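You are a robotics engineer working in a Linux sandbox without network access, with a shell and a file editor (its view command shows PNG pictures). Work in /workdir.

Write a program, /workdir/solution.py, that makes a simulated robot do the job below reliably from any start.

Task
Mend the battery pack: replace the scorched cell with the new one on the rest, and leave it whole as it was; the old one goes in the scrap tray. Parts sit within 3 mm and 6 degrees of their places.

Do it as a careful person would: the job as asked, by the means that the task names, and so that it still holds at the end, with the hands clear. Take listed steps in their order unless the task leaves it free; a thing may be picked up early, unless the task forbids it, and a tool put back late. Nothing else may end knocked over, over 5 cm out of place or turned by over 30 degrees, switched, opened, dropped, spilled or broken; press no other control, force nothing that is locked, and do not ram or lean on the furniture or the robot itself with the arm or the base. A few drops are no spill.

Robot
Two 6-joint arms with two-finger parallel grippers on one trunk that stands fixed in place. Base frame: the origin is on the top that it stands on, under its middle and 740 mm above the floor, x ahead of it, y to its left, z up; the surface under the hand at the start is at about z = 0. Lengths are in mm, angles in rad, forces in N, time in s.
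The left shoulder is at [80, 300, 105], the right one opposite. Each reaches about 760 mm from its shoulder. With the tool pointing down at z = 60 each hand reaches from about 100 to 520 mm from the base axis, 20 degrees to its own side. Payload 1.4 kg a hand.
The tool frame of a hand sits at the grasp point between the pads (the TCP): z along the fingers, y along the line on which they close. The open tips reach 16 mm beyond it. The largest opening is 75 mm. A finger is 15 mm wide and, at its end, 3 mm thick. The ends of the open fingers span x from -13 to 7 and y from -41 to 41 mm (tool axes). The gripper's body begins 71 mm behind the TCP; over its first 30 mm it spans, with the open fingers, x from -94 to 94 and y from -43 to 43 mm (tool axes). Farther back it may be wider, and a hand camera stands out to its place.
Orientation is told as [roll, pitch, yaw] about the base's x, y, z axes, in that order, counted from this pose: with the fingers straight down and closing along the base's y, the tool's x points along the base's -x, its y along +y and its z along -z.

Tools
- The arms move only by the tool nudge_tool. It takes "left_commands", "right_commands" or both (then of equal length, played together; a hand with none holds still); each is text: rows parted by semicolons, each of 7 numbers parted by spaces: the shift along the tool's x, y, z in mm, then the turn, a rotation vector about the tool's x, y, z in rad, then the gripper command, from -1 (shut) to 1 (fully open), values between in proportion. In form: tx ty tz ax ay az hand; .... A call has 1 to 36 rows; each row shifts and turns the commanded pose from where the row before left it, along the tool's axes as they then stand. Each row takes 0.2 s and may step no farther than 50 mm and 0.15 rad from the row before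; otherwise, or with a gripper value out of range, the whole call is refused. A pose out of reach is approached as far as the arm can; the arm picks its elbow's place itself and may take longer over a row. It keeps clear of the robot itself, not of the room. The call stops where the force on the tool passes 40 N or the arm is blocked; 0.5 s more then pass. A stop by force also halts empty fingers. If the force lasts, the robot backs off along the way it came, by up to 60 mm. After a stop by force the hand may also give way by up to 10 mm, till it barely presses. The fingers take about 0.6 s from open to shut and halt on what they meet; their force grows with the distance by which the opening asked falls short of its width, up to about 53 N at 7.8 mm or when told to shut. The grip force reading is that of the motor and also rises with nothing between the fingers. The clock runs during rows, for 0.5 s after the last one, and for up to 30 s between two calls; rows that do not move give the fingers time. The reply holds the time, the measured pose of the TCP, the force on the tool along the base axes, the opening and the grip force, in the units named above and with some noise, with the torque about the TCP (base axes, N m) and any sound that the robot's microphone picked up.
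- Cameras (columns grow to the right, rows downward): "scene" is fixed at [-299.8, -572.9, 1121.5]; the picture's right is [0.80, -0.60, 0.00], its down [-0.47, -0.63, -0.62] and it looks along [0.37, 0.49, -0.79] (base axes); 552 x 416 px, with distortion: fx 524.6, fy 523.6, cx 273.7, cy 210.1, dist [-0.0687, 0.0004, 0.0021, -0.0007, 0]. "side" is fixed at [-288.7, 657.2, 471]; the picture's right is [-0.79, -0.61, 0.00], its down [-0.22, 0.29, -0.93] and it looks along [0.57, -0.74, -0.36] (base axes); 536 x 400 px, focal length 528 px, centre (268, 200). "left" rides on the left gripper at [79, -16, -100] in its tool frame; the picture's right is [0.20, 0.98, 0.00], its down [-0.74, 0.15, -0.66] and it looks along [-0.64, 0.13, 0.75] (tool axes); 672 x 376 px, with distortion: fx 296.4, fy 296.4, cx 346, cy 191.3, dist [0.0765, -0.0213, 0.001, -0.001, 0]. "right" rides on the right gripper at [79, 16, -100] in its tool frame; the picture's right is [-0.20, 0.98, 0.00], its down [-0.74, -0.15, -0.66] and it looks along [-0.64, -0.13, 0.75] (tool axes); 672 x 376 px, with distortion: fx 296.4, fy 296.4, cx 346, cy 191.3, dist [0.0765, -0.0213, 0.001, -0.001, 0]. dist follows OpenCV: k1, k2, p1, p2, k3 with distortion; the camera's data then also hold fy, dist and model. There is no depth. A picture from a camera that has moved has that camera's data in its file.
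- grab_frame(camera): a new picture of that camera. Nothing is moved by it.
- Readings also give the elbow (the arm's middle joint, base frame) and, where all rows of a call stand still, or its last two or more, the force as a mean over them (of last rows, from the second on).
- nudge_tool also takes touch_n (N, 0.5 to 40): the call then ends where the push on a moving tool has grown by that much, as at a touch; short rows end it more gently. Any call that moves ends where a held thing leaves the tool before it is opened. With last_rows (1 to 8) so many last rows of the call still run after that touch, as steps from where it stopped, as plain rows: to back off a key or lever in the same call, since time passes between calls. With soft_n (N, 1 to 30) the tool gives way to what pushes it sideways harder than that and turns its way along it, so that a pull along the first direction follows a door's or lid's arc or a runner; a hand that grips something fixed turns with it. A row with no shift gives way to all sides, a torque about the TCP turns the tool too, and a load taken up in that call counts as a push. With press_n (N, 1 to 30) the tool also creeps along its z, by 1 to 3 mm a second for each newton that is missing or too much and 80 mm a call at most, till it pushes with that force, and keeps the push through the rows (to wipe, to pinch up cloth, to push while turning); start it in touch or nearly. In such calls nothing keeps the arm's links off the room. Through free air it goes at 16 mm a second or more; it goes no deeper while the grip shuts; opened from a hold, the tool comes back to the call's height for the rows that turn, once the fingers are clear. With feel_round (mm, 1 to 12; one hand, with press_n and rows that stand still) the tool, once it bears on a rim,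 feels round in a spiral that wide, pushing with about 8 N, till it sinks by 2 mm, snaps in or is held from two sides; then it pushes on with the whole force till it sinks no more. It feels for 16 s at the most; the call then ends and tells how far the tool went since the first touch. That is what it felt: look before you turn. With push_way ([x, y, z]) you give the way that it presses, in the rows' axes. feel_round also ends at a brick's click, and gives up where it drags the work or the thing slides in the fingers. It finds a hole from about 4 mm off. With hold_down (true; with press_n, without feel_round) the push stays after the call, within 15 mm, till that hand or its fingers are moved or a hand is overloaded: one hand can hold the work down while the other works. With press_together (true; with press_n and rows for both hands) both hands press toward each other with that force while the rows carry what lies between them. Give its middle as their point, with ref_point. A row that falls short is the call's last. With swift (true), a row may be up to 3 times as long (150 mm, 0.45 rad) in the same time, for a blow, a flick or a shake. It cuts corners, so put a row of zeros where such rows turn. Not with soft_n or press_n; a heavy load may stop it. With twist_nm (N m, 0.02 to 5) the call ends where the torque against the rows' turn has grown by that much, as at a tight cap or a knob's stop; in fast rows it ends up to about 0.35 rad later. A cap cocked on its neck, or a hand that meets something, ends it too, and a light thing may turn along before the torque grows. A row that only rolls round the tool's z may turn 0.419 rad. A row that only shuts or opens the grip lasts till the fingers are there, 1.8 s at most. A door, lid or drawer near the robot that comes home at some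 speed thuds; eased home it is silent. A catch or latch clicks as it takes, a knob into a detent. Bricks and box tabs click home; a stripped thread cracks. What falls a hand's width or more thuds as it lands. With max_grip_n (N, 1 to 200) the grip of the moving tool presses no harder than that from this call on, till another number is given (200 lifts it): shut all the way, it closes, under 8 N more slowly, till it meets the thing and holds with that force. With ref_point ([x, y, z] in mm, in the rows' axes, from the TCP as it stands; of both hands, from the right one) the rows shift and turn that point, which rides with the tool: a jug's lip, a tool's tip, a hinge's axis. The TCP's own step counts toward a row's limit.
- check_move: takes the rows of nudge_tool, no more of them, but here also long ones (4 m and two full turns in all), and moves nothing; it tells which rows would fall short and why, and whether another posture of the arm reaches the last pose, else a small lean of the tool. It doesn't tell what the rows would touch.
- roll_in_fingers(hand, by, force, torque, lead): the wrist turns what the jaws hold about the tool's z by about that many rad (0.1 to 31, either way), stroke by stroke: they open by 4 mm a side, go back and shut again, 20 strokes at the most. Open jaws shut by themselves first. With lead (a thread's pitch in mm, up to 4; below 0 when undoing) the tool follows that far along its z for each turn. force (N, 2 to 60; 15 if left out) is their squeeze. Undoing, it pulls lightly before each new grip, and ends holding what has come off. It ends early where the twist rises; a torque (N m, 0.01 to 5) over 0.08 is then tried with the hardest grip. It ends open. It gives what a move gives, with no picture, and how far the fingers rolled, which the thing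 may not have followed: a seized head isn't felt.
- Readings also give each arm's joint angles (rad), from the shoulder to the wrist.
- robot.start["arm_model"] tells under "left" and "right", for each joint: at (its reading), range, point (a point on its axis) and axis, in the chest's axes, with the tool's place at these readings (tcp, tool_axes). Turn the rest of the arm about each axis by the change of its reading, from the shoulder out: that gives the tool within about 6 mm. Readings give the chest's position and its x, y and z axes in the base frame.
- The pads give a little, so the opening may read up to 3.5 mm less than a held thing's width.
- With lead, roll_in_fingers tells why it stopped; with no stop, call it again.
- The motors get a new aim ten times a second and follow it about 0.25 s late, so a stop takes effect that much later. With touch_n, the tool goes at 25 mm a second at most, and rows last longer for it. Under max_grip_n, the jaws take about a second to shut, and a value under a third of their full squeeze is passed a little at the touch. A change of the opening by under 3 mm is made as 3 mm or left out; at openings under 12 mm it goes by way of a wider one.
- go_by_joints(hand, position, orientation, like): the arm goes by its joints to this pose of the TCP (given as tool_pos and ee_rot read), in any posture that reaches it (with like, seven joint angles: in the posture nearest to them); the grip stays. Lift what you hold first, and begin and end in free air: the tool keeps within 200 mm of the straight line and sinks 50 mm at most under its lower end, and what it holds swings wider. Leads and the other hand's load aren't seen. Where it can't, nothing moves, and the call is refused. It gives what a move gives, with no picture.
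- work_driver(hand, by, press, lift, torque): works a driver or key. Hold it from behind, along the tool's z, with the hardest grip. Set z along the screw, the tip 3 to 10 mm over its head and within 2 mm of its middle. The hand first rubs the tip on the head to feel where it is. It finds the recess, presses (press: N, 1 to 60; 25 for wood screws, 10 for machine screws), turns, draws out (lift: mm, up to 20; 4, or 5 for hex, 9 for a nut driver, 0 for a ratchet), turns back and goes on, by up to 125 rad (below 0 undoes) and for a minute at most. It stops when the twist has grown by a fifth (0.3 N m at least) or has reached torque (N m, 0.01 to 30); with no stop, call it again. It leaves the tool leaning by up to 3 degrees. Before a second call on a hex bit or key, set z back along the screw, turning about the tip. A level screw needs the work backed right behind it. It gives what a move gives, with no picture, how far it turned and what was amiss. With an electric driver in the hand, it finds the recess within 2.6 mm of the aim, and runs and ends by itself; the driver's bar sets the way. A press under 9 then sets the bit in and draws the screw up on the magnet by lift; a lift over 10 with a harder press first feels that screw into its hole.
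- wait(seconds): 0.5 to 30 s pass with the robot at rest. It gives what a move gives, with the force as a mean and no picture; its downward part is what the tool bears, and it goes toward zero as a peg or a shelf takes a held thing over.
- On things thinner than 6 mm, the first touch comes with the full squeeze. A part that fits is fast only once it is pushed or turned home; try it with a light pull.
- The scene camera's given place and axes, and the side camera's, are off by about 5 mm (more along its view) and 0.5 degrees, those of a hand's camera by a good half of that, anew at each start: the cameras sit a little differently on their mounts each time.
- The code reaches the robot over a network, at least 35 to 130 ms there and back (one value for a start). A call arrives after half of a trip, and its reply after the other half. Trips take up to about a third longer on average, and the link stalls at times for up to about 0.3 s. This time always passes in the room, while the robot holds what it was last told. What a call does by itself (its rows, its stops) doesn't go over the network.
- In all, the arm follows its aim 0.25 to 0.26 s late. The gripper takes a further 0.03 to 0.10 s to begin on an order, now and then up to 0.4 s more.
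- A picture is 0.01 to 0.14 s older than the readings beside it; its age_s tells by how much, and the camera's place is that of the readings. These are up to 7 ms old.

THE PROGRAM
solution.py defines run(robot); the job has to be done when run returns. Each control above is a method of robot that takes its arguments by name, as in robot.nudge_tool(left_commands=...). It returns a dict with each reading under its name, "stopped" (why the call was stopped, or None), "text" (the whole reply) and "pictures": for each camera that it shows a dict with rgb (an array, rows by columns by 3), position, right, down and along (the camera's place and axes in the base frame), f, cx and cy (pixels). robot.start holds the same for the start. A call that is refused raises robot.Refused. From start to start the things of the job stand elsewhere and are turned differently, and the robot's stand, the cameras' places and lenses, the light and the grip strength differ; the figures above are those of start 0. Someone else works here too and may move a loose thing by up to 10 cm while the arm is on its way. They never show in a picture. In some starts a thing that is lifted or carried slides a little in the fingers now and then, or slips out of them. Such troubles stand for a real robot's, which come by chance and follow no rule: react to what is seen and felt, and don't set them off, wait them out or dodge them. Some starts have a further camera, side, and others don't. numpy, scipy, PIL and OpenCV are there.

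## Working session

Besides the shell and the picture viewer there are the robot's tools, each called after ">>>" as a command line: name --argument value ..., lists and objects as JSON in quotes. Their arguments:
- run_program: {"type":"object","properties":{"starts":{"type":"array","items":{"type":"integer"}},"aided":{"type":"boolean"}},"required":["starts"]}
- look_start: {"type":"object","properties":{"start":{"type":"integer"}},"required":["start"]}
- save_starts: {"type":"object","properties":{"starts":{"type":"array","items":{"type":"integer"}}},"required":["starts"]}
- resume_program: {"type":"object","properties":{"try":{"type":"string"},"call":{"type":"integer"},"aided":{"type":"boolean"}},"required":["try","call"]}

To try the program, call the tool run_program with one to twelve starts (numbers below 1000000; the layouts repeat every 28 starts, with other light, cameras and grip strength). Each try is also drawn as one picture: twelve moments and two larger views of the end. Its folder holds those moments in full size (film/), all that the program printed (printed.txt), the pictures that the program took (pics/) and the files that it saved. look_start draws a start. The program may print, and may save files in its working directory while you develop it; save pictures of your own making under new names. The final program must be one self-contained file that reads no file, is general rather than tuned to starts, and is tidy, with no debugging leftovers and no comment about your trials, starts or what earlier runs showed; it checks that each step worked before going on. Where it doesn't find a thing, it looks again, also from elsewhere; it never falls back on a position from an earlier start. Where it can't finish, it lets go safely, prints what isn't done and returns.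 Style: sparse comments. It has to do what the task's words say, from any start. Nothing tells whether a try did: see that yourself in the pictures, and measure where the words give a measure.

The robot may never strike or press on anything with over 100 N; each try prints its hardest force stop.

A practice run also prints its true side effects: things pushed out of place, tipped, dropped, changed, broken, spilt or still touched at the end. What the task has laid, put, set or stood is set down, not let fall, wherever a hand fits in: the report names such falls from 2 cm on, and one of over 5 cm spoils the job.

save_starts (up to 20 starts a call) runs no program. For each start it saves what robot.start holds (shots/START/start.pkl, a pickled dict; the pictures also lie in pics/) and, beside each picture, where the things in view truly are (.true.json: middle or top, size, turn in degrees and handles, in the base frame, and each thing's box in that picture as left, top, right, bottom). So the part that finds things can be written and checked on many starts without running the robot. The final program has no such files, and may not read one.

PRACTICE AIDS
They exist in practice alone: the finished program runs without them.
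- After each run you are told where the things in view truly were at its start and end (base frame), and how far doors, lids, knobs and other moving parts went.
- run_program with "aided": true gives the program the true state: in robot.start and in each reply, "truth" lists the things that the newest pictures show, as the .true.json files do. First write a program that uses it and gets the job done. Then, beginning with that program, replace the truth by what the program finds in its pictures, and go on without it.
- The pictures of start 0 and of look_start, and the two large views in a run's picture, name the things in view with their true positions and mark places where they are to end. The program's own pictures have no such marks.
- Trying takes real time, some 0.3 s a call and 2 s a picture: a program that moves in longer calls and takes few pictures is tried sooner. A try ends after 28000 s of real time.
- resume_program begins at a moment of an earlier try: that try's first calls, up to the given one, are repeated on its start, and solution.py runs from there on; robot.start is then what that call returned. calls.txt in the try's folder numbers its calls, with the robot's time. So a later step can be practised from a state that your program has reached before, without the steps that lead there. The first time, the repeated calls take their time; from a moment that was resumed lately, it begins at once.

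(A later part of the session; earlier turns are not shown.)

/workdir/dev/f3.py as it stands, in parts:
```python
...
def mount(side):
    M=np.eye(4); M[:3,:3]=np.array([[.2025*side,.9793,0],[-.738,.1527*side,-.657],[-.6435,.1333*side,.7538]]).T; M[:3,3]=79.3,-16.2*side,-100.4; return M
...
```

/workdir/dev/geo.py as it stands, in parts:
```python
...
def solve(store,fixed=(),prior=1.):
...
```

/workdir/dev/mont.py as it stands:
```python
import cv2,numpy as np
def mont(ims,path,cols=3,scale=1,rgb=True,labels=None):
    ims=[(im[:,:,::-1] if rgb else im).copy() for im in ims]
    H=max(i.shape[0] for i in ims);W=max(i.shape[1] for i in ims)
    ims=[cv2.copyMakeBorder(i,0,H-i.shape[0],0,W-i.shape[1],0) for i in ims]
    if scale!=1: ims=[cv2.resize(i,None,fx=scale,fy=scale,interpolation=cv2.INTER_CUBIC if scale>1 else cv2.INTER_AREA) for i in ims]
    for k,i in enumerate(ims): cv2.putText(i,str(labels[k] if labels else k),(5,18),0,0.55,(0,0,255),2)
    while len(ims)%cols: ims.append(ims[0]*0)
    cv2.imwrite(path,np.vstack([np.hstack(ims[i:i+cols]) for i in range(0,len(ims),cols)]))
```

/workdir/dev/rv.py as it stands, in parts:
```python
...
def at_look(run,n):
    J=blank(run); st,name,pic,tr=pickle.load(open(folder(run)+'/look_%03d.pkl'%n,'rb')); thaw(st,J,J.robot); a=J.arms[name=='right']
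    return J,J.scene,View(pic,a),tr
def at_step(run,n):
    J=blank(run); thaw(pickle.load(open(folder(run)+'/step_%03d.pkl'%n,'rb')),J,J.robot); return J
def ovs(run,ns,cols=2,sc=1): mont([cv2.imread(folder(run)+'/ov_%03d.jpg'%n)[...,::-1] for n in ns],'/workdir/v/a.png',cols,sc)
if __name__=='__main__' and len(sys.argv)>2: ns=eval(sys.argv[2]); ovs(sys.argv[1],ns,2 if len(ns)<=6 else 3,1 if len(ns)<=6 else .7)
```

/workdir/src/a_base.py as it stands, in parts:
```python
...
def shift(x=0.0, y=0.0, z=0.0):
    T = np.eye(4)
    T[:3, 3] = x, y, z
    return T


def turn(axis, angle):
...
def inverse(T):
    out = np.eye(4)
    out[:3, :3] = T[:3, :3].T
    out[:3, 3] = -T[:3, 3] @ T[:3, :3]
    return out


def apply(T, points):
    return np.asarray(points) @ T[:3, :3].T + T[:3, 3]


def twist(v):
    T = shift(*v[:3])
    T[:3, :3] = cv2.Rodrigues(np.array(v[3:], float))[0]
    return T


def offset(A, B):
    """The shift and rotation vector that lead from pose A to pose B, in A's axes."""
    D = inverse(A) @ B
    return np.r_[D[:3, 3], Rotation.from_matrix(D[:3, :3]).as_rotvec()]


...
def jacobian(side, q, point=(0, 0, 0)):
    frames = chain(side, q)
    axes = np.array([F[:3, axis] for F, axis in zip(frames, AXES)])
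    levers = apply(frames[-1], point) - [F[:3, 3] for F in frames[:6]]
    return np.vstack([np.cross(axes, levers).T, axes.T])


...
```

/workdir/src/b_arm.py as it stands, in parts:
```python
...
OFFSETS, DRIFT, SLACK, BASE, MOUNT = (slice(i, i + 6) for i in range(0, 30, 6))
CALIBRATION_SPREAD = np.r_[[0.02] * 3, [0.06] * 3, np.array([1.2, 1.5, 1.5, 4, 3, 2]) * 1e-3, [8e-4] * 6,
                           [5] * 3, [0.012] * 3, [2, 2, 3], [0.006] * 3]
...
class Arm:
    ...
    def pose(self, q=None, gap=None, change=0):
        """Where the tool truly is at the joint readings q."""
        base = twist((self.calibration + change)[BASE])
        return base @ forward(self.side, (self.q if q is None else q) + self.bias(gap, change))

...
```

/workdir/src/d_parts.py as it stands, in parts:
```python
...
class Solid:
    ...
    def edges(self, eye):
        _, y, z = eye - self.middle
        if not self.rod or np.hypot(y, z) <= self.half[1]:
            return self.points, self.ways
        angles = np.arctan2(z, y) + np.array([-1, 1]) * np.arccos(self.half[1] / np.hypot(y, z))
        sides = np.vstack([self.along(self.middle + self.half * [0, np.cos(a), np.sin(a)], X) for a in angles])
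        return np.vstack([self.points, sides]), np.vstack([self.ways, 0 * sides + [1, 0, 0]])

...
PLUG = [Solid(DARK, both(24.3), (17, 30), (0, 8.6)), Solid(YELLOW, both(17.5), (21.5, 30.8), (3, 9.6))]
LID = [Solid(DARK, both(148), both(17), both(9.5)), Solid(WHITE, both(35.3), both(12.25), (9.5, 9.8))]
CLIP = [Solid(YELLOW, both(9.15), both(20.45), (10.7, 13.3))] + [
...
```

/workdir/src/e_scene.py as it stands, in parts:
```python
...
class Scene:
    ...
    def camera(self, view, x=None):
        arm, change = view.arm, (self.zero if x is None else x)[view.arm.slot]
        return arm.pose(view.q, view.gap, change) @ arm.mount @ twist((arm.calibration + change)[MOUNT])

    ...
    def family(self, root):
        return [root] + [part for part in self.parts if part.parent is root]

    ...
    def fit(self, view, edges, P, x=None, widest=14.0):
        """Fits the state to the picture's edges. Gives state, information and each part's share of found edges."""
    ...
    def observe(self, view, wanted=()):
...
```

View /workdir/v/a.png

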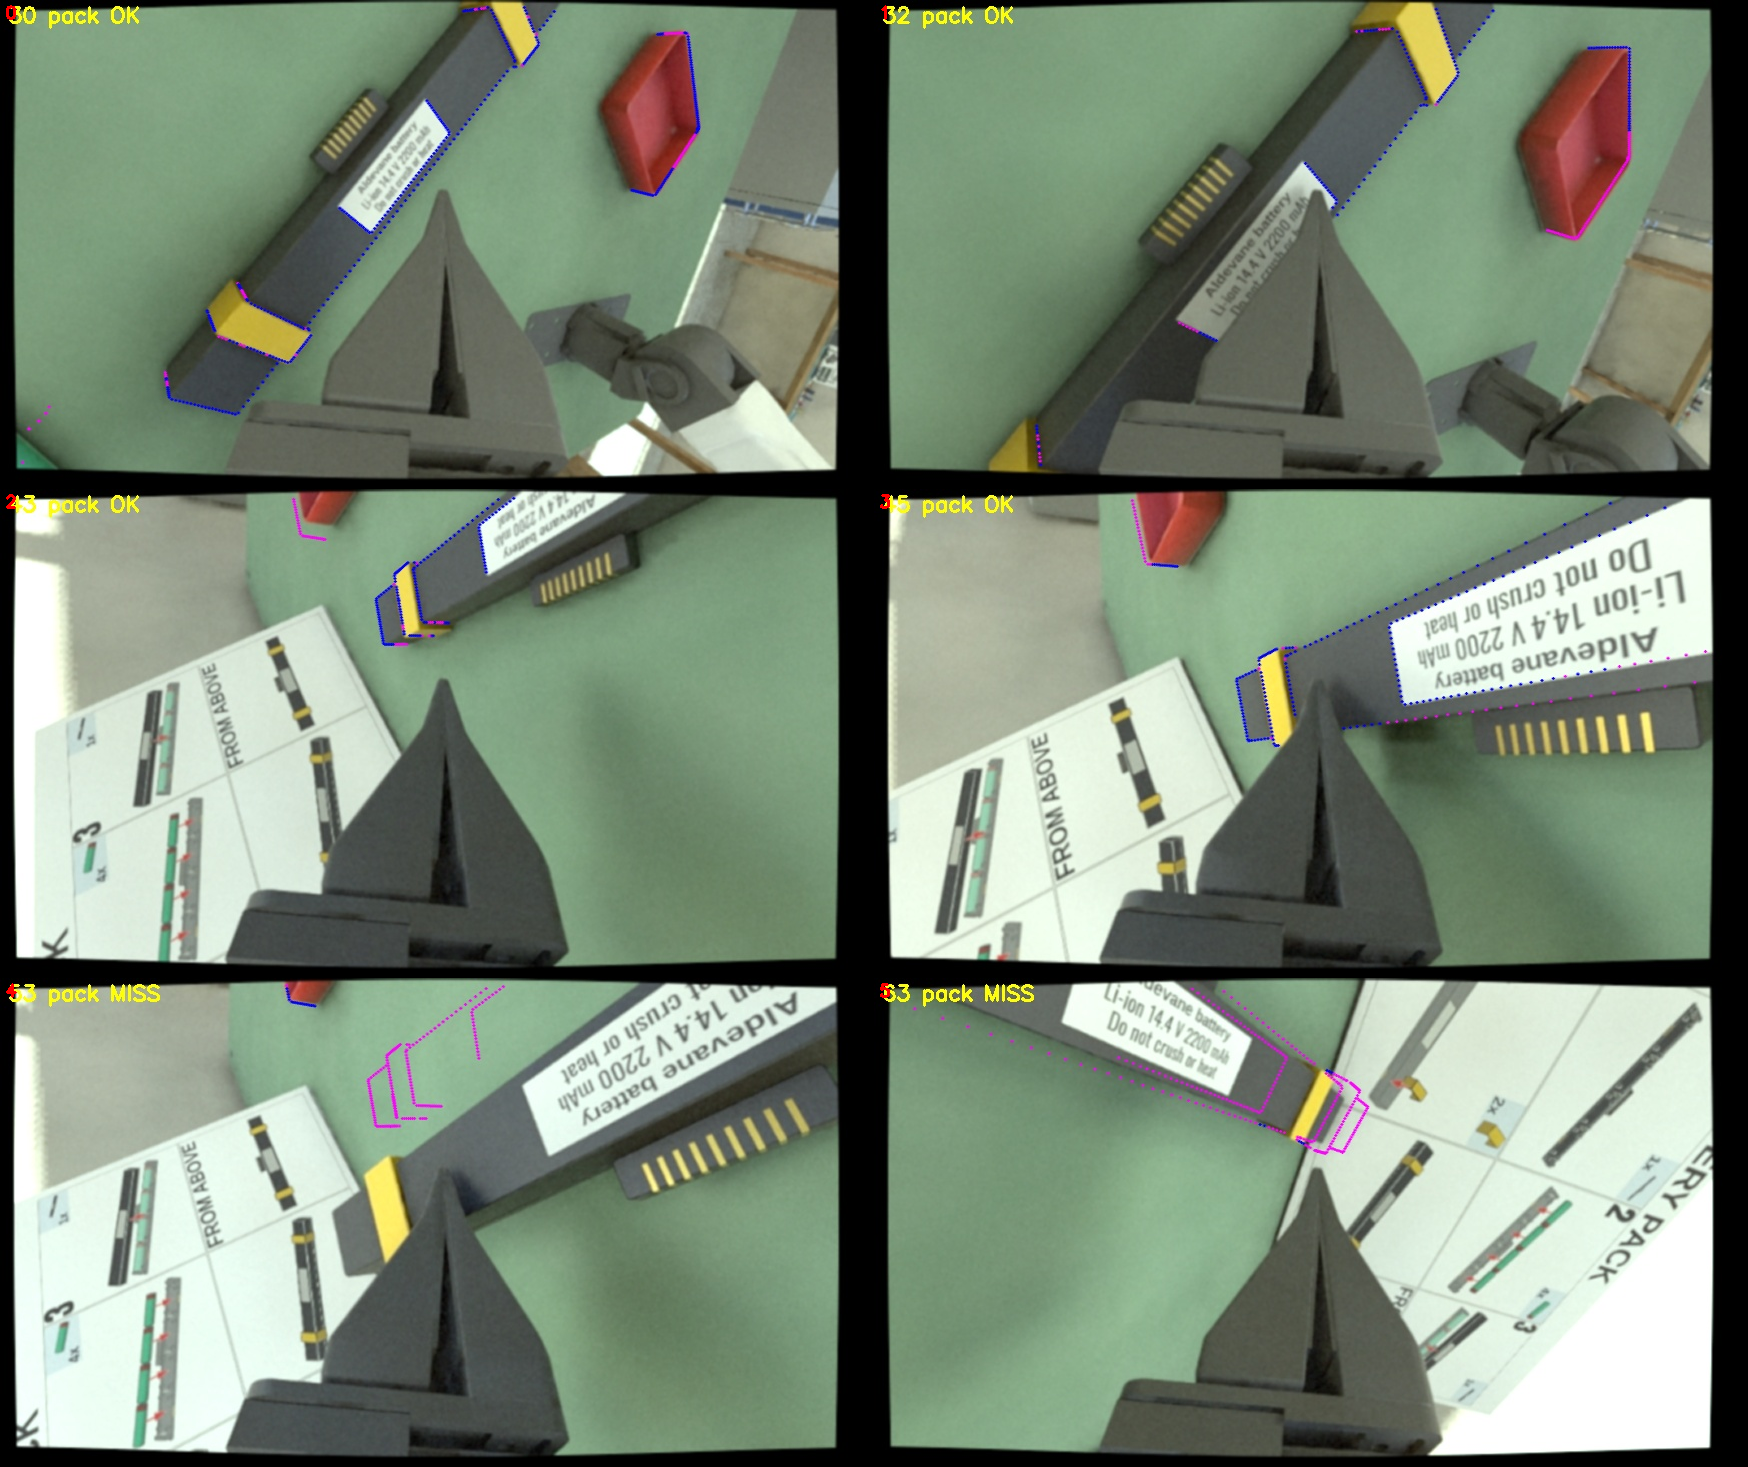

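```bash
cd /workdir; sed -i 's/both(12.25), (9.5, 9.8))/both(12.25), (9.7, 9.72))/' src/d_parts.py; cat > dev/cal.py <<'E'
exec(open('/workdir/dev/rv.py').read().split("if __name__")[0])
from scipy.optimize import least_squares
def pnp(run,ns,ref):
    """camera pose in the pack's frame for each look, with information"""
    out=[]
    for n in ns:
        J,S,v,tr=at_look(run,n)
        if S.shell.local is None or n<ref:
            K=at_step(run,ref); S=K.scene; a=K.arms[v.arm.name=='right']; a.q,a.gap,a.width=v.q,v.gap,v.width; v.arm=a
        S.observe(v,[S.shell])
        if S.shell.seen is not v: continue
        P=np.zeros_like(S.P); sl=S.shell.slot; P[sl,sl]=np.diag(np.r_[[5]*3,[.03]*3]**2)
        x,H,q=S.fit(v,lambda x:S.edges(v,S.family(S.shell),x),P,widest=3)
        if q.get(None,0)>.6: out.append(dict(n=n,arm=v.arm.name,q=v.q,gap=v.gap,T=inverse(S.camera(v))@S.pose(S.shell,x),H=H[sl,sl],mount=v.arm.calibration[MOUNT].copy(),qual=q[None]))
    return out,S
if __name__=='__main__':
    D,S=pnp('027',[6,8,10,12,15,17,19,21,24,28,30,32,41,43,45],22); arms={a.name:a for a in S.arms}
    idx=np.r_[0:6,12:30]; T0=shift(217.3,-20.4)@turn(Z,np.radians(-34.6+180))
    def res(p,show=False):
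        r=[]
        for k,a in enumerate(S.arms): a.calibration=np.zeros(30); a.calibration[idx]=p[24*k:24*k+24]*CALIBRATION_SPREAD[idx]
        for d in D:
            a=arms[d['arm']]; cam=a.pose(d['q'],d['gap'])@a.mount@twist(a.calibration[MOUNT]); e=offset(cam@d['T'],T0)
            C=np.linalg.inv(d['H']+1e-6*np.eye(6)); Jq=jacobian(a.side,d['q'],apply(inverse(a.pose(d['q'])),T0[:3,3])); Jq=np.kron(np.eye(2),T0[:3,:3].T)@Jq*CALIBRATION_SPREAD[DRIFT]
            w=np.linalg.solve(np.linalg.cholesky(C+Jq@Jq.T),e); r+=list(w)
            if show: print(d['n'],d['arm'][0],d['q'],'%.2f'%d['qual'],'e',e[:3].round(1),np.degrees(e[3:]).round(1),'sd',np.sqrt(np.diag(C))[:3].round(1),np.degrees(np.sqrt(np.diag(C))[3:]).round(1),'chi %.1f'%(w@w))
        return np.r_[r,p]
    p=least_squares(res,np.zeros(48)).x; res(p,True)
    for a in S.arms: print(np.degrees(a.calibration[OFFSETS]),a.calibration[BASE]*[1,1,1,57,57,57],a.calibration[MOUNT]*[1,1,1,57,57,57])
    for n in (24,28,30,32,41,43,45,53):
        J,S2,v,tr=at_look('027',n); a=S2.arms[0]; print(n,np.degrees(a.calibration[OFFSETS]),a.calibration[BASE]*[1,1,1,57,57,57],a.calibration[MOUNT]*[1,1,1,57,57,57],np.degrees(np.sqrt(S2.P.diagonal()[:6])))
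E
python3 dev/cal.py
```

```text
6 l [-0.65 -0.23 -0.27  1.46 -0.15  1.94] 0.78 e [ 0.2 -1.5  0.3] [-0.7 -0.1  0.1] sd [0.2 0.7 0.6] [1.5 0.5 0.4] chi 1.8
8 l [-0.65 -0.24 -0.28  1.47  0.25  1.01] 0.74 e [-0.2  0.7  0.4] [-0.1  0.1  0.2] sd [0.9 1.8 2.1] [1.2 0.6 0.5] chi 1.2
15 r [ 0.65 -0.24 -0.27  1.48  0.14 -1.95] 0.81 e [ 0.1  0.4 -0.5] [ 2.9 -0.2 -0. ] sd [1.1 0.7 2.2] [1.3 0.6 0.2] chi 6.0
17 r [ 0.65 -0.24 -0.26  1.47 -0.25 -1.  ] 0.92 e [ 0.8  1.2 -0.3] [-0.1  0.1 -0. ] sd [0.5 0.9 1.2] [1.1 0.6 0.4] chi 0.7
19 r [ 0.65 -0.24 -0.27  1.48 -0.01  1.  ] 1.00 e [-0.2 -0.   0.2] [ 2.2  0.3 -0.4] sd [ 7.8  8.3 36.3] [ 6.6 14.1  3.4] chi 0.5
24 r [ 1.03  0.15  0.18  1.26 -0.   -0.  ] 0.91 e [ 0.1 -0.8 -0. ] [-0.8  0.   0. ] sd [0.1 0.2 0.1] [0.5 0.1 0.1] chi 2.0
28 l [-1.36 -0.27  0.77  0.39  0.3   1.65] 0.92 e [-0.5 -0.1 -0.1] [0.4 0.1 0. ] sd [0.1 0.2 0.2] [0.5 0.1 0.1] chi 1.3
30 l [-1.43 -0.33  0.86  0.39  0.31  1.58] 0.87 e [-0.2 -0.  -0.2] [0.2 0.1 0.1] sd [0.1 0.2 0.2] [0.6 0.1 0.1] chi 1.0
32 l [-1.34 -0.04  0.9   0.06  0.25  1.66] 0.79 e [0.6 0.6 0. ] [ 0.2 -0.2 -0.2] sd [0.2 0.2 0.3] [0.6 0.2 0.1] chi 1.9
41 l [-0.44 -0.19  1.01 -0.02 -0.79 -1.14] 0.71 e [ 0.5 -0.3  1.3] [-0.  -0.1 -0.2] sd [1.1 0.7 1.1] [0.7 0.3 0.2] chi 1.0
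43 l [-0.45 -0.17  0.98 -0.04 -0.81 -1.13] 0.72 e [ 1.3 -0.9  1. ] [-0.2 -0.3 -0.3] sd [1.2 0.8 1.2] [0.7 0.3 0.2] chi 2.4
45 l [-0.7   0.2   0.9  -0.45 -0.63 -1.34] 0.84 e [ 0.2 -0.5  0.3] [-1.3 -0.2  0.1] sd [0.4 0.3 0.4] [0.7 0.1 0.1] chi 4.5
[-0.05  0.19 -0.56  3.    2.36  5.76] [ 6.6  -2.73 -4.51 -0.12  0.01 -0.72] [-0.95 -0.14  1.63  0.22  0.03  0.18]
[ 1.25  0.    0.19 -3.31 -0.67  1.95] [-8.1  -0.39 -0.75  0.21 -0.32 -0.36] [ 0.72 -0.26 -0.76 -0.39  0.21  0.14]
24 [-0.72 -0.89  0.78  0.56 -0.34  0.52] [  0.37   4.81 -13.38   2.76   0.43  -0.2 ] [ 1.91  0.4   5.19  1.   -1.01  1.12] [0.73 0.3  0.49 0.21 0.21 0.17]
28 [-0.86 -0.9   0.83  0.57 -0.34  0.55] [  0.77   7.86 -13.18   2.71   0.35  -0.24] [ 2.07  0.34  5.23  0.98 -1.07  1.17] [0.72 0.3  0.49 0.21 0.21 0.17]
30 [-0.57 -1.03  0.63  0.67 -0.01  0.43] [ 0.88  5.3  -8.39  3.14 -0.54 -0.26] [ 3.24  1.4   4.72  1.52 -1.67  1.62] [0.7  0.25 0.4  0.2  0.18 0.16]
32 [-0.76 -1.02  0.63  0.7  -0.04  0.48] [-1.3   3.3  -8.76  3.14 -0.84 -0.15] [ 3.6   1.45  4.75  1.5  -1.85  1.75] [0.69 0.24 0.39 0.2  0.17 0.16]
41 [-1.12 -0.88  0.07  1.15  0.29  0.15] [ -4.29   2.84 -10.34   3.06  -1.02  -0.1 ] [ 3.97  1.93  3.82  1.72 -2.05  1.74] [0.68 0.21 0.29 0.18 0.17 0.14]
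43 [-1.54 -0.98  0.02  1.24  0.52  0.1 ] [ -3.99   3.66 -11.99   3.5   -0.98  -0.12] [ 3.48  1.68  3.64  1.54 -1.8   1.62] [0.67 0.21 0.29 0.17 0.15 0.13]
45 [-1.57 -1.01  0.05  1.18  0.51  0.04] [ -2.98   3.56 -12.63   3.61  -1.    -0.17] [ 3.55  1.59  3.67  1.5  -1.84  1.64] [0.66 0.21 0.28 0.17 0.15 0.13]
53 [-1.76 -1.15 -0.82  1.26  0.98 -0.09] [ -3.28   3.33 -20.29   4.17  -0.76  -0.03] [ 4.51  0.71  1.58  0.85 -2.31  1.79] [0.66 0.2  0.26 0.16 0.14 0.13]
```

```bash
cd /workdir; ls; wc -l src/*.py dev/*.py; cat build.sh; cat src/a_*.py src/b_*.py
```

```text
__pycache__
build.sh
dev
pics
runs
shots
solution.py
src
start0
truth.txt
v
   117 src/a_base.py
   191 src/b_arm.py
   102 src/c_view.py
    96 src/d_parts.py
   358 src/e_scene.py
   247 src/f_plan.py
   437 src/g_task.py
    31 dev/cal.py
     4 dev/data.py
    20 dev/e1.py
    16 dev/e10.py
    30 dev/e11.py
    17 dev/e12.py
    30 dev/e13.py
    34 dev/e14.py
    36 dev/e15.py
    55 dev/e2.py
    36 dev/e3.py
    19 dev/e4.py
    15 dev/e5.py
    18 dev/e6.py
    34 dev/e7.py
    20 dev/e8.py
    22 dev/e9.py
    74 dev/exp.py
    18 dev/f1.py
    17 dev/f2.py
    26 dev/f3.py
    25 dev/g1.py
    38 dev/g2.py
    22 dev/g3.py
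    33 dev/geo.py
     8 dev/h1.py
    30 dev/h2.py
    12 dev/h3.py
    60 dev/h4.py
    24 dev/h5.py
    15 dev/h6.py
    35 dev/h7.py
    11 dev/h8.py
    16 dev/id1.py
    12 dev/id2.py
    22 dev/id3.py
    31 dev/k1.py
    48 dev/kin.py
    15 dev/lib0.py
     9 dev/mont.py
    12 dev/off.py
    38 dev/p1.py
    44 dev/p2.py
    11 dev/pics.py
    12 dev/plot.py
    20 dev/rv.py
    10 dev/sph.py
    21 dev/t1.py
    48 dev/t2.py
    13 dev/t3.py
    29 dev/t4.py
   111 dev/tail.py
     8 dev/truth.py
   120 dev/vis0.py
  3083 total
#!/bin/bash
# usage: build.sh [final | resume FOLDER CALL]
cd /workdir; cat src/[a-g]_*.py > solution.py
if [ "$1" != final ]; then cat dev/tail.py >> solution.py; fi
if [ "$1" = resume ]; then sed -i "s/^RESUME = None/RESUME = ('$2', $3)/" solution.py; fi
python3 -m py_compile solution.py && wc -l solution.py
"""Replaces the scorched cell of a battery pack, using both arms and their hand cameras."""
import itertools

import cv2
import numpy as np
from scipy import ndimage
from scipy.spatial.transform import Rotation

X, Y, Z = 0, 1, 2


class Setback(Exception):
    """A step did not work, but may be tried again."""


# ---------------------------------------------------------------- geometry

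def shift(x=0.0, y=0.0, z=0.0):
    T = np.eye(4)
    T[:3, 3] = x, y, z
    return T


def turn(axis, angle):
    T = np.eye(4)
    i, j = (axis + 1) % 3, (axis + 2) % 3
    T[i, i] = T[j, j] = np.cos(angle)
    T[j, i] = np.sin(angle)
    T[i, j] = -T[j, i]
    return T


def inverse(T):
    out = np.eye(4)
    out[:3, :3] = T[:3, :3].T
    out[:3, 3] = -T[:3, 3] @ T[:3, :3]
    return out


def apply(T, points):
    return np.asarray(points) @ T[:3, :3].T + T[:3, 3]


def twist(v):
    T = shift(*v[:3])
    T[:3, :3] = cv2.Rodrigues(np.array(v[3:], float))[0]
    return T


def offset(A, B):
    """The shift and rotation vector that lead from pose A to pose B, in A's axes."""
    D = inverse(A) @ B
    return np.r_[D[:3, 3], Rotation.from_matrix(D[:3, :3]).as_rotvec()]


def raised(T, height):
    return shift(z=height) @ T


def heading(T):
    return np.arctan2(T[1, 0], T[0, 0])


def norm(v):
    return np.linalg.norm(v, axis=-1)


# ---------------------------------------------------------------- kinematics

DOWN = turn(Y, np.pi)
TO_TOOL = shift(166.3, 0, -44) @ turn(Y, np.pi / 2)
AXES = Z, Y, Y, Y, Z, X
LINKS = [shift(20), shift(z=264), shift(245, 0, 60), shift(74), shift()]
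LOWER = np.array([-2.3, -1.53, -1.24, -1.53, -1.53, -2.05])
UPPER = np.array([2.3, 2.05, 1.48, 1.53, 1.53, 2.05])


def chain(side, q):
    """The frames of the six joints and of the tool."""
    frames = [shift(60, 300 * side, 105) @ turn(Z, q[0])]
    for link, axis, angle in zip(LINKS, AXES[1:], q[1:]):
        frames.append(frames[-1] @ link @ turn(axis, angle))
    return frames + [frames[-1] @ TO_TOOL]


def forward(side, q):
    return chain(side, q)[-1]


def jacobian(side, q, point=(0, 0, 0)):
    frames = chain(side, q)
    axes = np.array([F[:3, axis] for F, axis in zip(frames, AXES)])
    levers = apply(frames[-1], point) - [F[:3, 3] for F in frames[:6]]
    return np.vstack([np.cross(axes, levers).T, axes.T])


def backward(side, T):
    wrist = T @ inverse(TO_TOOL)
    w = wrist[:3, 3] - [60, 300 * side, 105]
    swing = np.arctan2(w[1], w[0])
    M = turn(Z, -swing) @ wrist
    pitch = np.arctan2(-M[2, 0], M[0, 0])
    out, up = np.hypot(w[0], w[1]) - 20 - 74 * np.cos(pitch), w[2] + 74 * np.sin(pitch)
    reach = np.hypot(out, up)
    cosine = (264 ** 2 + reach ** 2 - 245 ** 2 - 60 ** 2) / (2 * 264 * reach)
    if abs(cosine) > 1:
        return None
    shoulder = np.arctan2(out, up) - np.arccos(cosine)
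    forearm = np.arctan2(264 * np.cos(shoulder) - up, out - 264 * np.sin(shoulder)) + np.arctan2(60, 245)
    return np.array([swing, shoulder, forearm - shoulder, pitch - forearm,
                     np.arcsin(np.clip(M[1, 0], -1, 1)), np.arctan2(-M[1, 2], M[1, 1])])


def joint_room(q):
    return min((q - LOWER).min(), (UPPER - q).min())


# ---------------------------------------------------------------- moving a soft arm

STIFFNESS = np.array([80, 80, 80, 10, 10, 10]) * 1e3
FRICTION = np.array([7, 22, 19, 18, 20, 13]) * 1e-3
BACKLASH = np.array([2.7, 0.5, 0.0, 1.0, 2.0, 2.0]) * 1e-3
# An arm's calibration: joint offsets, posture-bound joint errors, backlash, base pose, camera mount.
OFFSETS, DRIFT, SLACK, BASE, MOUNT = (slice(i, i + 6) for i in range(0, 30, 6))
CALIBRATION_SPREAD = np.r_[[0.02] * 3, [0.06] * 3, np.array([1.2, 1.5, 1.5, 4, 3, 2]) * 1e-3, [8e-4] * 6,
                           [5] * 3, [0.012] * 3, [2, 2, 3], [0.006] * 3]
FINGER = np.array([(-3, 1.5, 9, 7), (-5, 3, -5, 11), (-8, 6, -22, 15), (-12, 10, -45, 21), (-38, 6, -50, 17),
                   (-15, 12, -65, 24), (-68, 8, -66, 22)])
PALM = np.array([(-20, 18, -85, 30), (-20, -18, -85, 30), (-68, 18, -87, 32), (-68, -18, -87, 32),
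                 (-42, 0, -125, 36), (-40, 0, -157, 36), (79, -16, -112, 26), (30, -8, -115, 15)])
LIMBS = [(4, np.array([(5, 0, 50, 43)])), (3, np.array([(-5, 0, 22, 55)])),
         (2, np.array([(195, 0, 60, 38), (145, 0, 60, 38), (95, 0, 60, 38), (45, 0, 50, 42), (0, 0, 0, 48)])),
         (1, np.array([(0, 0, 195, 42), (0, 0, 130, 42), (0, 0, 65, 42)]))]
JOINT_SETS = [list(s) for n in range(1, 7) for s in itertools.combinations(range(6), n)]


def read_pose(reply, name):
    roll, pitch, yaw = reply[name + '_ee_rot']
    return shift(*reply[name + '_tool_pos']) @ turn(Z, yaw) @ turn(Y, pitch) @ turn(X, roll) @ DOWN


class Arm:
    def __init__(self, robot, name, side):
        self.robot, self.name, self.side = robot, name, side
        self.calibration = np.zeros(30)
        self.lead = np.array([FRICTION, -FRICTION])
        self.gap = np.zeros(6)
        self.q = self.aim = self.read_joints(robot.start)
        self.other, self.in_step = None, False
        self.width = self.opening = robot.start[name + '_gripper_width']
        self.sounds, self.gain, self.held_width = '', np.ones(3), 0
        picture = robot.start['pictures'][name]
        u, _, v = np.linalg.svd(np.array([picture[k] for k in ('right', 'down', 'along')]).T)
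        camera = shift(*picture['position'])
        camera[:3, :3] = u @ v
        self.mount = inverse(forward(side, self.q)) @ camera

    def read_joints(self, reply):
        r, s = reply[self.name + '_joint angles'], self.side
        q = np.array([-s * r[0], r[1], r[3] - np.pi / 2, r[4], s * (r[5] - np.pi / 2), -s * r[6]])
        T = forward(s, q)
        weights = np.repeat([1 / 0.15, 1 / 0.001], 3)
        error = (offset(T, read_pose(reply, self.name)).reshape(2, 3) @ T[:3, :3].T).ravel() * weights
        J = jacobian(s, q) * weights[:, None]
        return q + np.linalg.solve(J.T @ J + np.eye(6) / 0.0006 ** 2, J.T @ error)

    def refresh(self, reply):
        q = self.read_joints(reply)
        self.gap = np.clip(self.gap + (q - self.q) / BACKLASH.max(), -1, 1)
        self.q, self.width = q, reply[self.name + '_gripper_width']
        self.sounds += str(reply.get('heard') or '')

    def bias(self, gap=None, change=0):
        c = self.calibration + change
        return c[OFFSETS] + c[DRIFT] - (BACKLASH + c[SLACK]) * (self.gap if gap is None else gap)

    def pose(self, q=None, gap=None, change=0):
        """Where the tool truly is at the joint readings q."""
        base = twist((self.calibration + change)[BASE])
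        return base @ forward(self.side, (self.q if q is None else q) + self.bias(gap, change))

    def spheres(self, q=None, width=None):
        """Centres and radii that cover the arm, from the fingers to the upper arm."""
        frames = twist(self.calibration[BASE]) @ chain(self.side, (self.q if q is None else q) + self.bias())
        finger = FINGER + [0, (self.width if width is None else width) / 2, 0, 0]
        hand = np.vstack([finger, finger * [1, -1, 1, 1], PALM * [1, self.side, 1, 1]])
        return np.vstack([np.c_[apply(frames[i], balls[:, :3]), balls[:, 3]] for i, balls in [(6, hand)] + LIMBS])

    def joints(self, T):
        """The joint readings that put the tool at T, or None."""
        q = backward(self.side, inverse(twist(self.calibration[BASE])) @ T)
        return None if q is None or joint_room(q - self.bias()) < 0 else q - self.bias()

    def send(self, aims, still=1):
        rows, grip = [], np.clip(self.opening / 37.5 - 1, -1, 1)
        for aim in aims:
            aim = np.clip(aim, LOWER, UPPER)
            step = offset(forward(self.side, self.aim), forward(self.side, aim))
            count = int(max(norm(step[:3]) / 42, norm(step[3:]) / 0.13)) + 1
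            poses = [forward(self.side, q) for q in np.linspace(self.aim, aim, count + 1)]
            rows += [offset(a, b) for a, b in zip(poses, poses[1:])]
            self.aim = aim
        rows += [np.zeros(6)] * still
        for i in range(0, len(rows), 36):
            text = '; '.join(' '.join('%.5f' % v for v in (*row, grip)) for row in rows[i:i + 36])
            reply = self.robot.nudge_tool(**{self.name + '_commands': text})
            self.refresh(reply)
            self.other.refresh(reply)
            lost = self.width < self.held_width - 5
            if lost or reply['stopped'] or 'out of reach' in reply['text']:
                self.aim, self.in_step = self.q + self.leading(0), False
                raise Setback('the %s hand %s' % (self.name, 'lost its load' if lost else 'was held up'))

    def reset_aim(self):
        """Makes the robot's commanded pose known again; needs free air."""
        T = forward(self.side, np.clip(self.q, LOWER, UPPER))
        angles = Rotation.from_matrix((T @ DOWN)[:3, :3]).as_euler('xyz')
        try:
            self.refresh(self.robot.go_by_joints(hand=self.name, position=T[:3, 3].tolist(),
                                                 orientation=angles.tolist()))
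            self.aim, self.in_step = backward(self.side, T), True
        except self.robot.Refused:
            pass

    def grip(self, opening):
        self.opening, self.held_width = opening, 0
        self.send([], still=4)
        self.held_width = self.width if opening == 0 else 0

    def leading(self, way):
        """How far the aim has to lead each joint to move it up, down or, at way 0, not at all."""
        return self.lead.mean(0) + way * (self.lead[0] - self.lead[1]) / 2

    def learn_lead(self, way, extra=0):
        for j in np.flatnonzero(way):
            row = int(way[j] < 0)
            seen = np.clip((self.aim - self.q + extra)[j] * way[j], 0, 2.5 * FRICTION[j]) * way[j]
            self.lead[row, j] += 0.35 * (seen - self.lead[row, j])

    def follow(self, path, pace=30, free=True):
        """Runs through joint waypoints at about `pace` mm a row."""
        path = np.array([self.q] + list(path))
        poses = [forward(self.side, q) for q in path]
        steps = np.array([offset(a, b) for a, b in zip(poses, poses[1:])])
        along = np.r_[0, np.cumsum(np.maximum(norm(steps[:, :3]), 280 * norm(steps[:, 3:])) + 1e-6)]
        count = np.arange(int(along[-1] / pace) + 3) + 1
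        speed = np.minimum(1, np.minimum(count / 2.5, count[::-1] / 4))
        marks = np.cumsum(speed) / speed.sum() * along[-1]
        stops = np.array([np.interp(marks, along, joint) for joint in path.T]).T
        rates = np.diff(stops, axis=0, prepend=[self.q])
        ways = np.clip(rates / (0.08 * abs(rates).max(1, keepdims=True) + 1e-4), -1, 1)
        self.send(stops + self.leading(ways))
        way = np.trunc(ways[-1])
        self.gap = np.where(way != 0, way, self.gap)
        if free and along[-1] > 10:
            self.learn_lead(way)

    def line(self, goal, pace=20, free=True):
        start = self.pose()
        step = offset(start, goal)
        path = [self.joints(start @ twist(step * t)) for t in np.linspace(0, 1, int(norm(step[:3]) / 8) + 2)[1:]]
        if any(q is None for q in path):
            raise Setback('a pose is out of reach')
        self.follow(path, pace, free)

    def settle(self, goal, tolerance, points=((0, 0, 0),), tries=5):
        """Trims single joints till the given tool points are in place; the others rest on their friction."""
        def error():
            T = self.pose()
            spin = T[:3, :3] @ offset(T, goal)[3:]
            return (apply(goal, points) - apply(T, points)) * [1, 1, 0.4], spin * 25

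        for _ in range(tries):
            gaps, spin = error()
            if max(norm(gaps).max(), norm(spin)) < tolerance:
                return True
            blocks = [jacobian(self.side, self.q + self.bias(), p) for p in points]
            J = np.vstack([b[:3] * [[1], [1], [0.4]] for b in blocks] + [blocks[0][3:] * 25])
            wanted = np.r_[gaps.ravel(), spin]
            options = []
            for chosen in JOINT_SETS:
                step = np.zeros(6)
                step[chosen] = np.linalg.lstsq(J[:, chosen], wanted, rcond=None)[0]
                noise = np.sum((J[:, chosen] * 0.0007) ** 2) + np.sum((J * step * 0.12) ** 2)
                options.append((np.sum((wanted - J @ step) ** 2) + noise, step))
            step = min(options, key=lambda option: option[0])[1]
            way, before = np.sign(step), self.q
            step += abs(way) * (way - self.gap) * (BACKLASH + self.calibration[SLACK])
            self.send([self.q + step + self.leading(way) - way * 0.001])
            self.learn_lead(way, way * 0.002 * (way * (self.q - before) < 0.0007))
        gaps, spin = error()
        return max(norm(gaps).max(), norm(spin)) < tolerance

    def dip(self, depth, rows=3):
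        """Goes down by the shoulder alone, which is more repeatable than a move of all joints."""
        way = np.eye(6)[1]
        step = way * depth / -jacobian(self.side, self.q)[2, 1]
        self.send([self.q + self.leading(way) + step * t for t in np.linspace(0, 1, rows + 1)])

    def pushing(self, q, force):
        """The aim at which the tool, held up at q, pushes upward with that force."""
        give = jacobian(self.side, q)[2] * force / STIFFNESS
        return q + self.leading(0) + give + 0.5 * FRICTION * np.clip(give / 0.02, -1, 1)

    def push(self, force, q=None, rows=3):
        self.send(np.linspace(self.aim, self.pushing(self.q if q is None else q, force), rows + 1)[1:])
```

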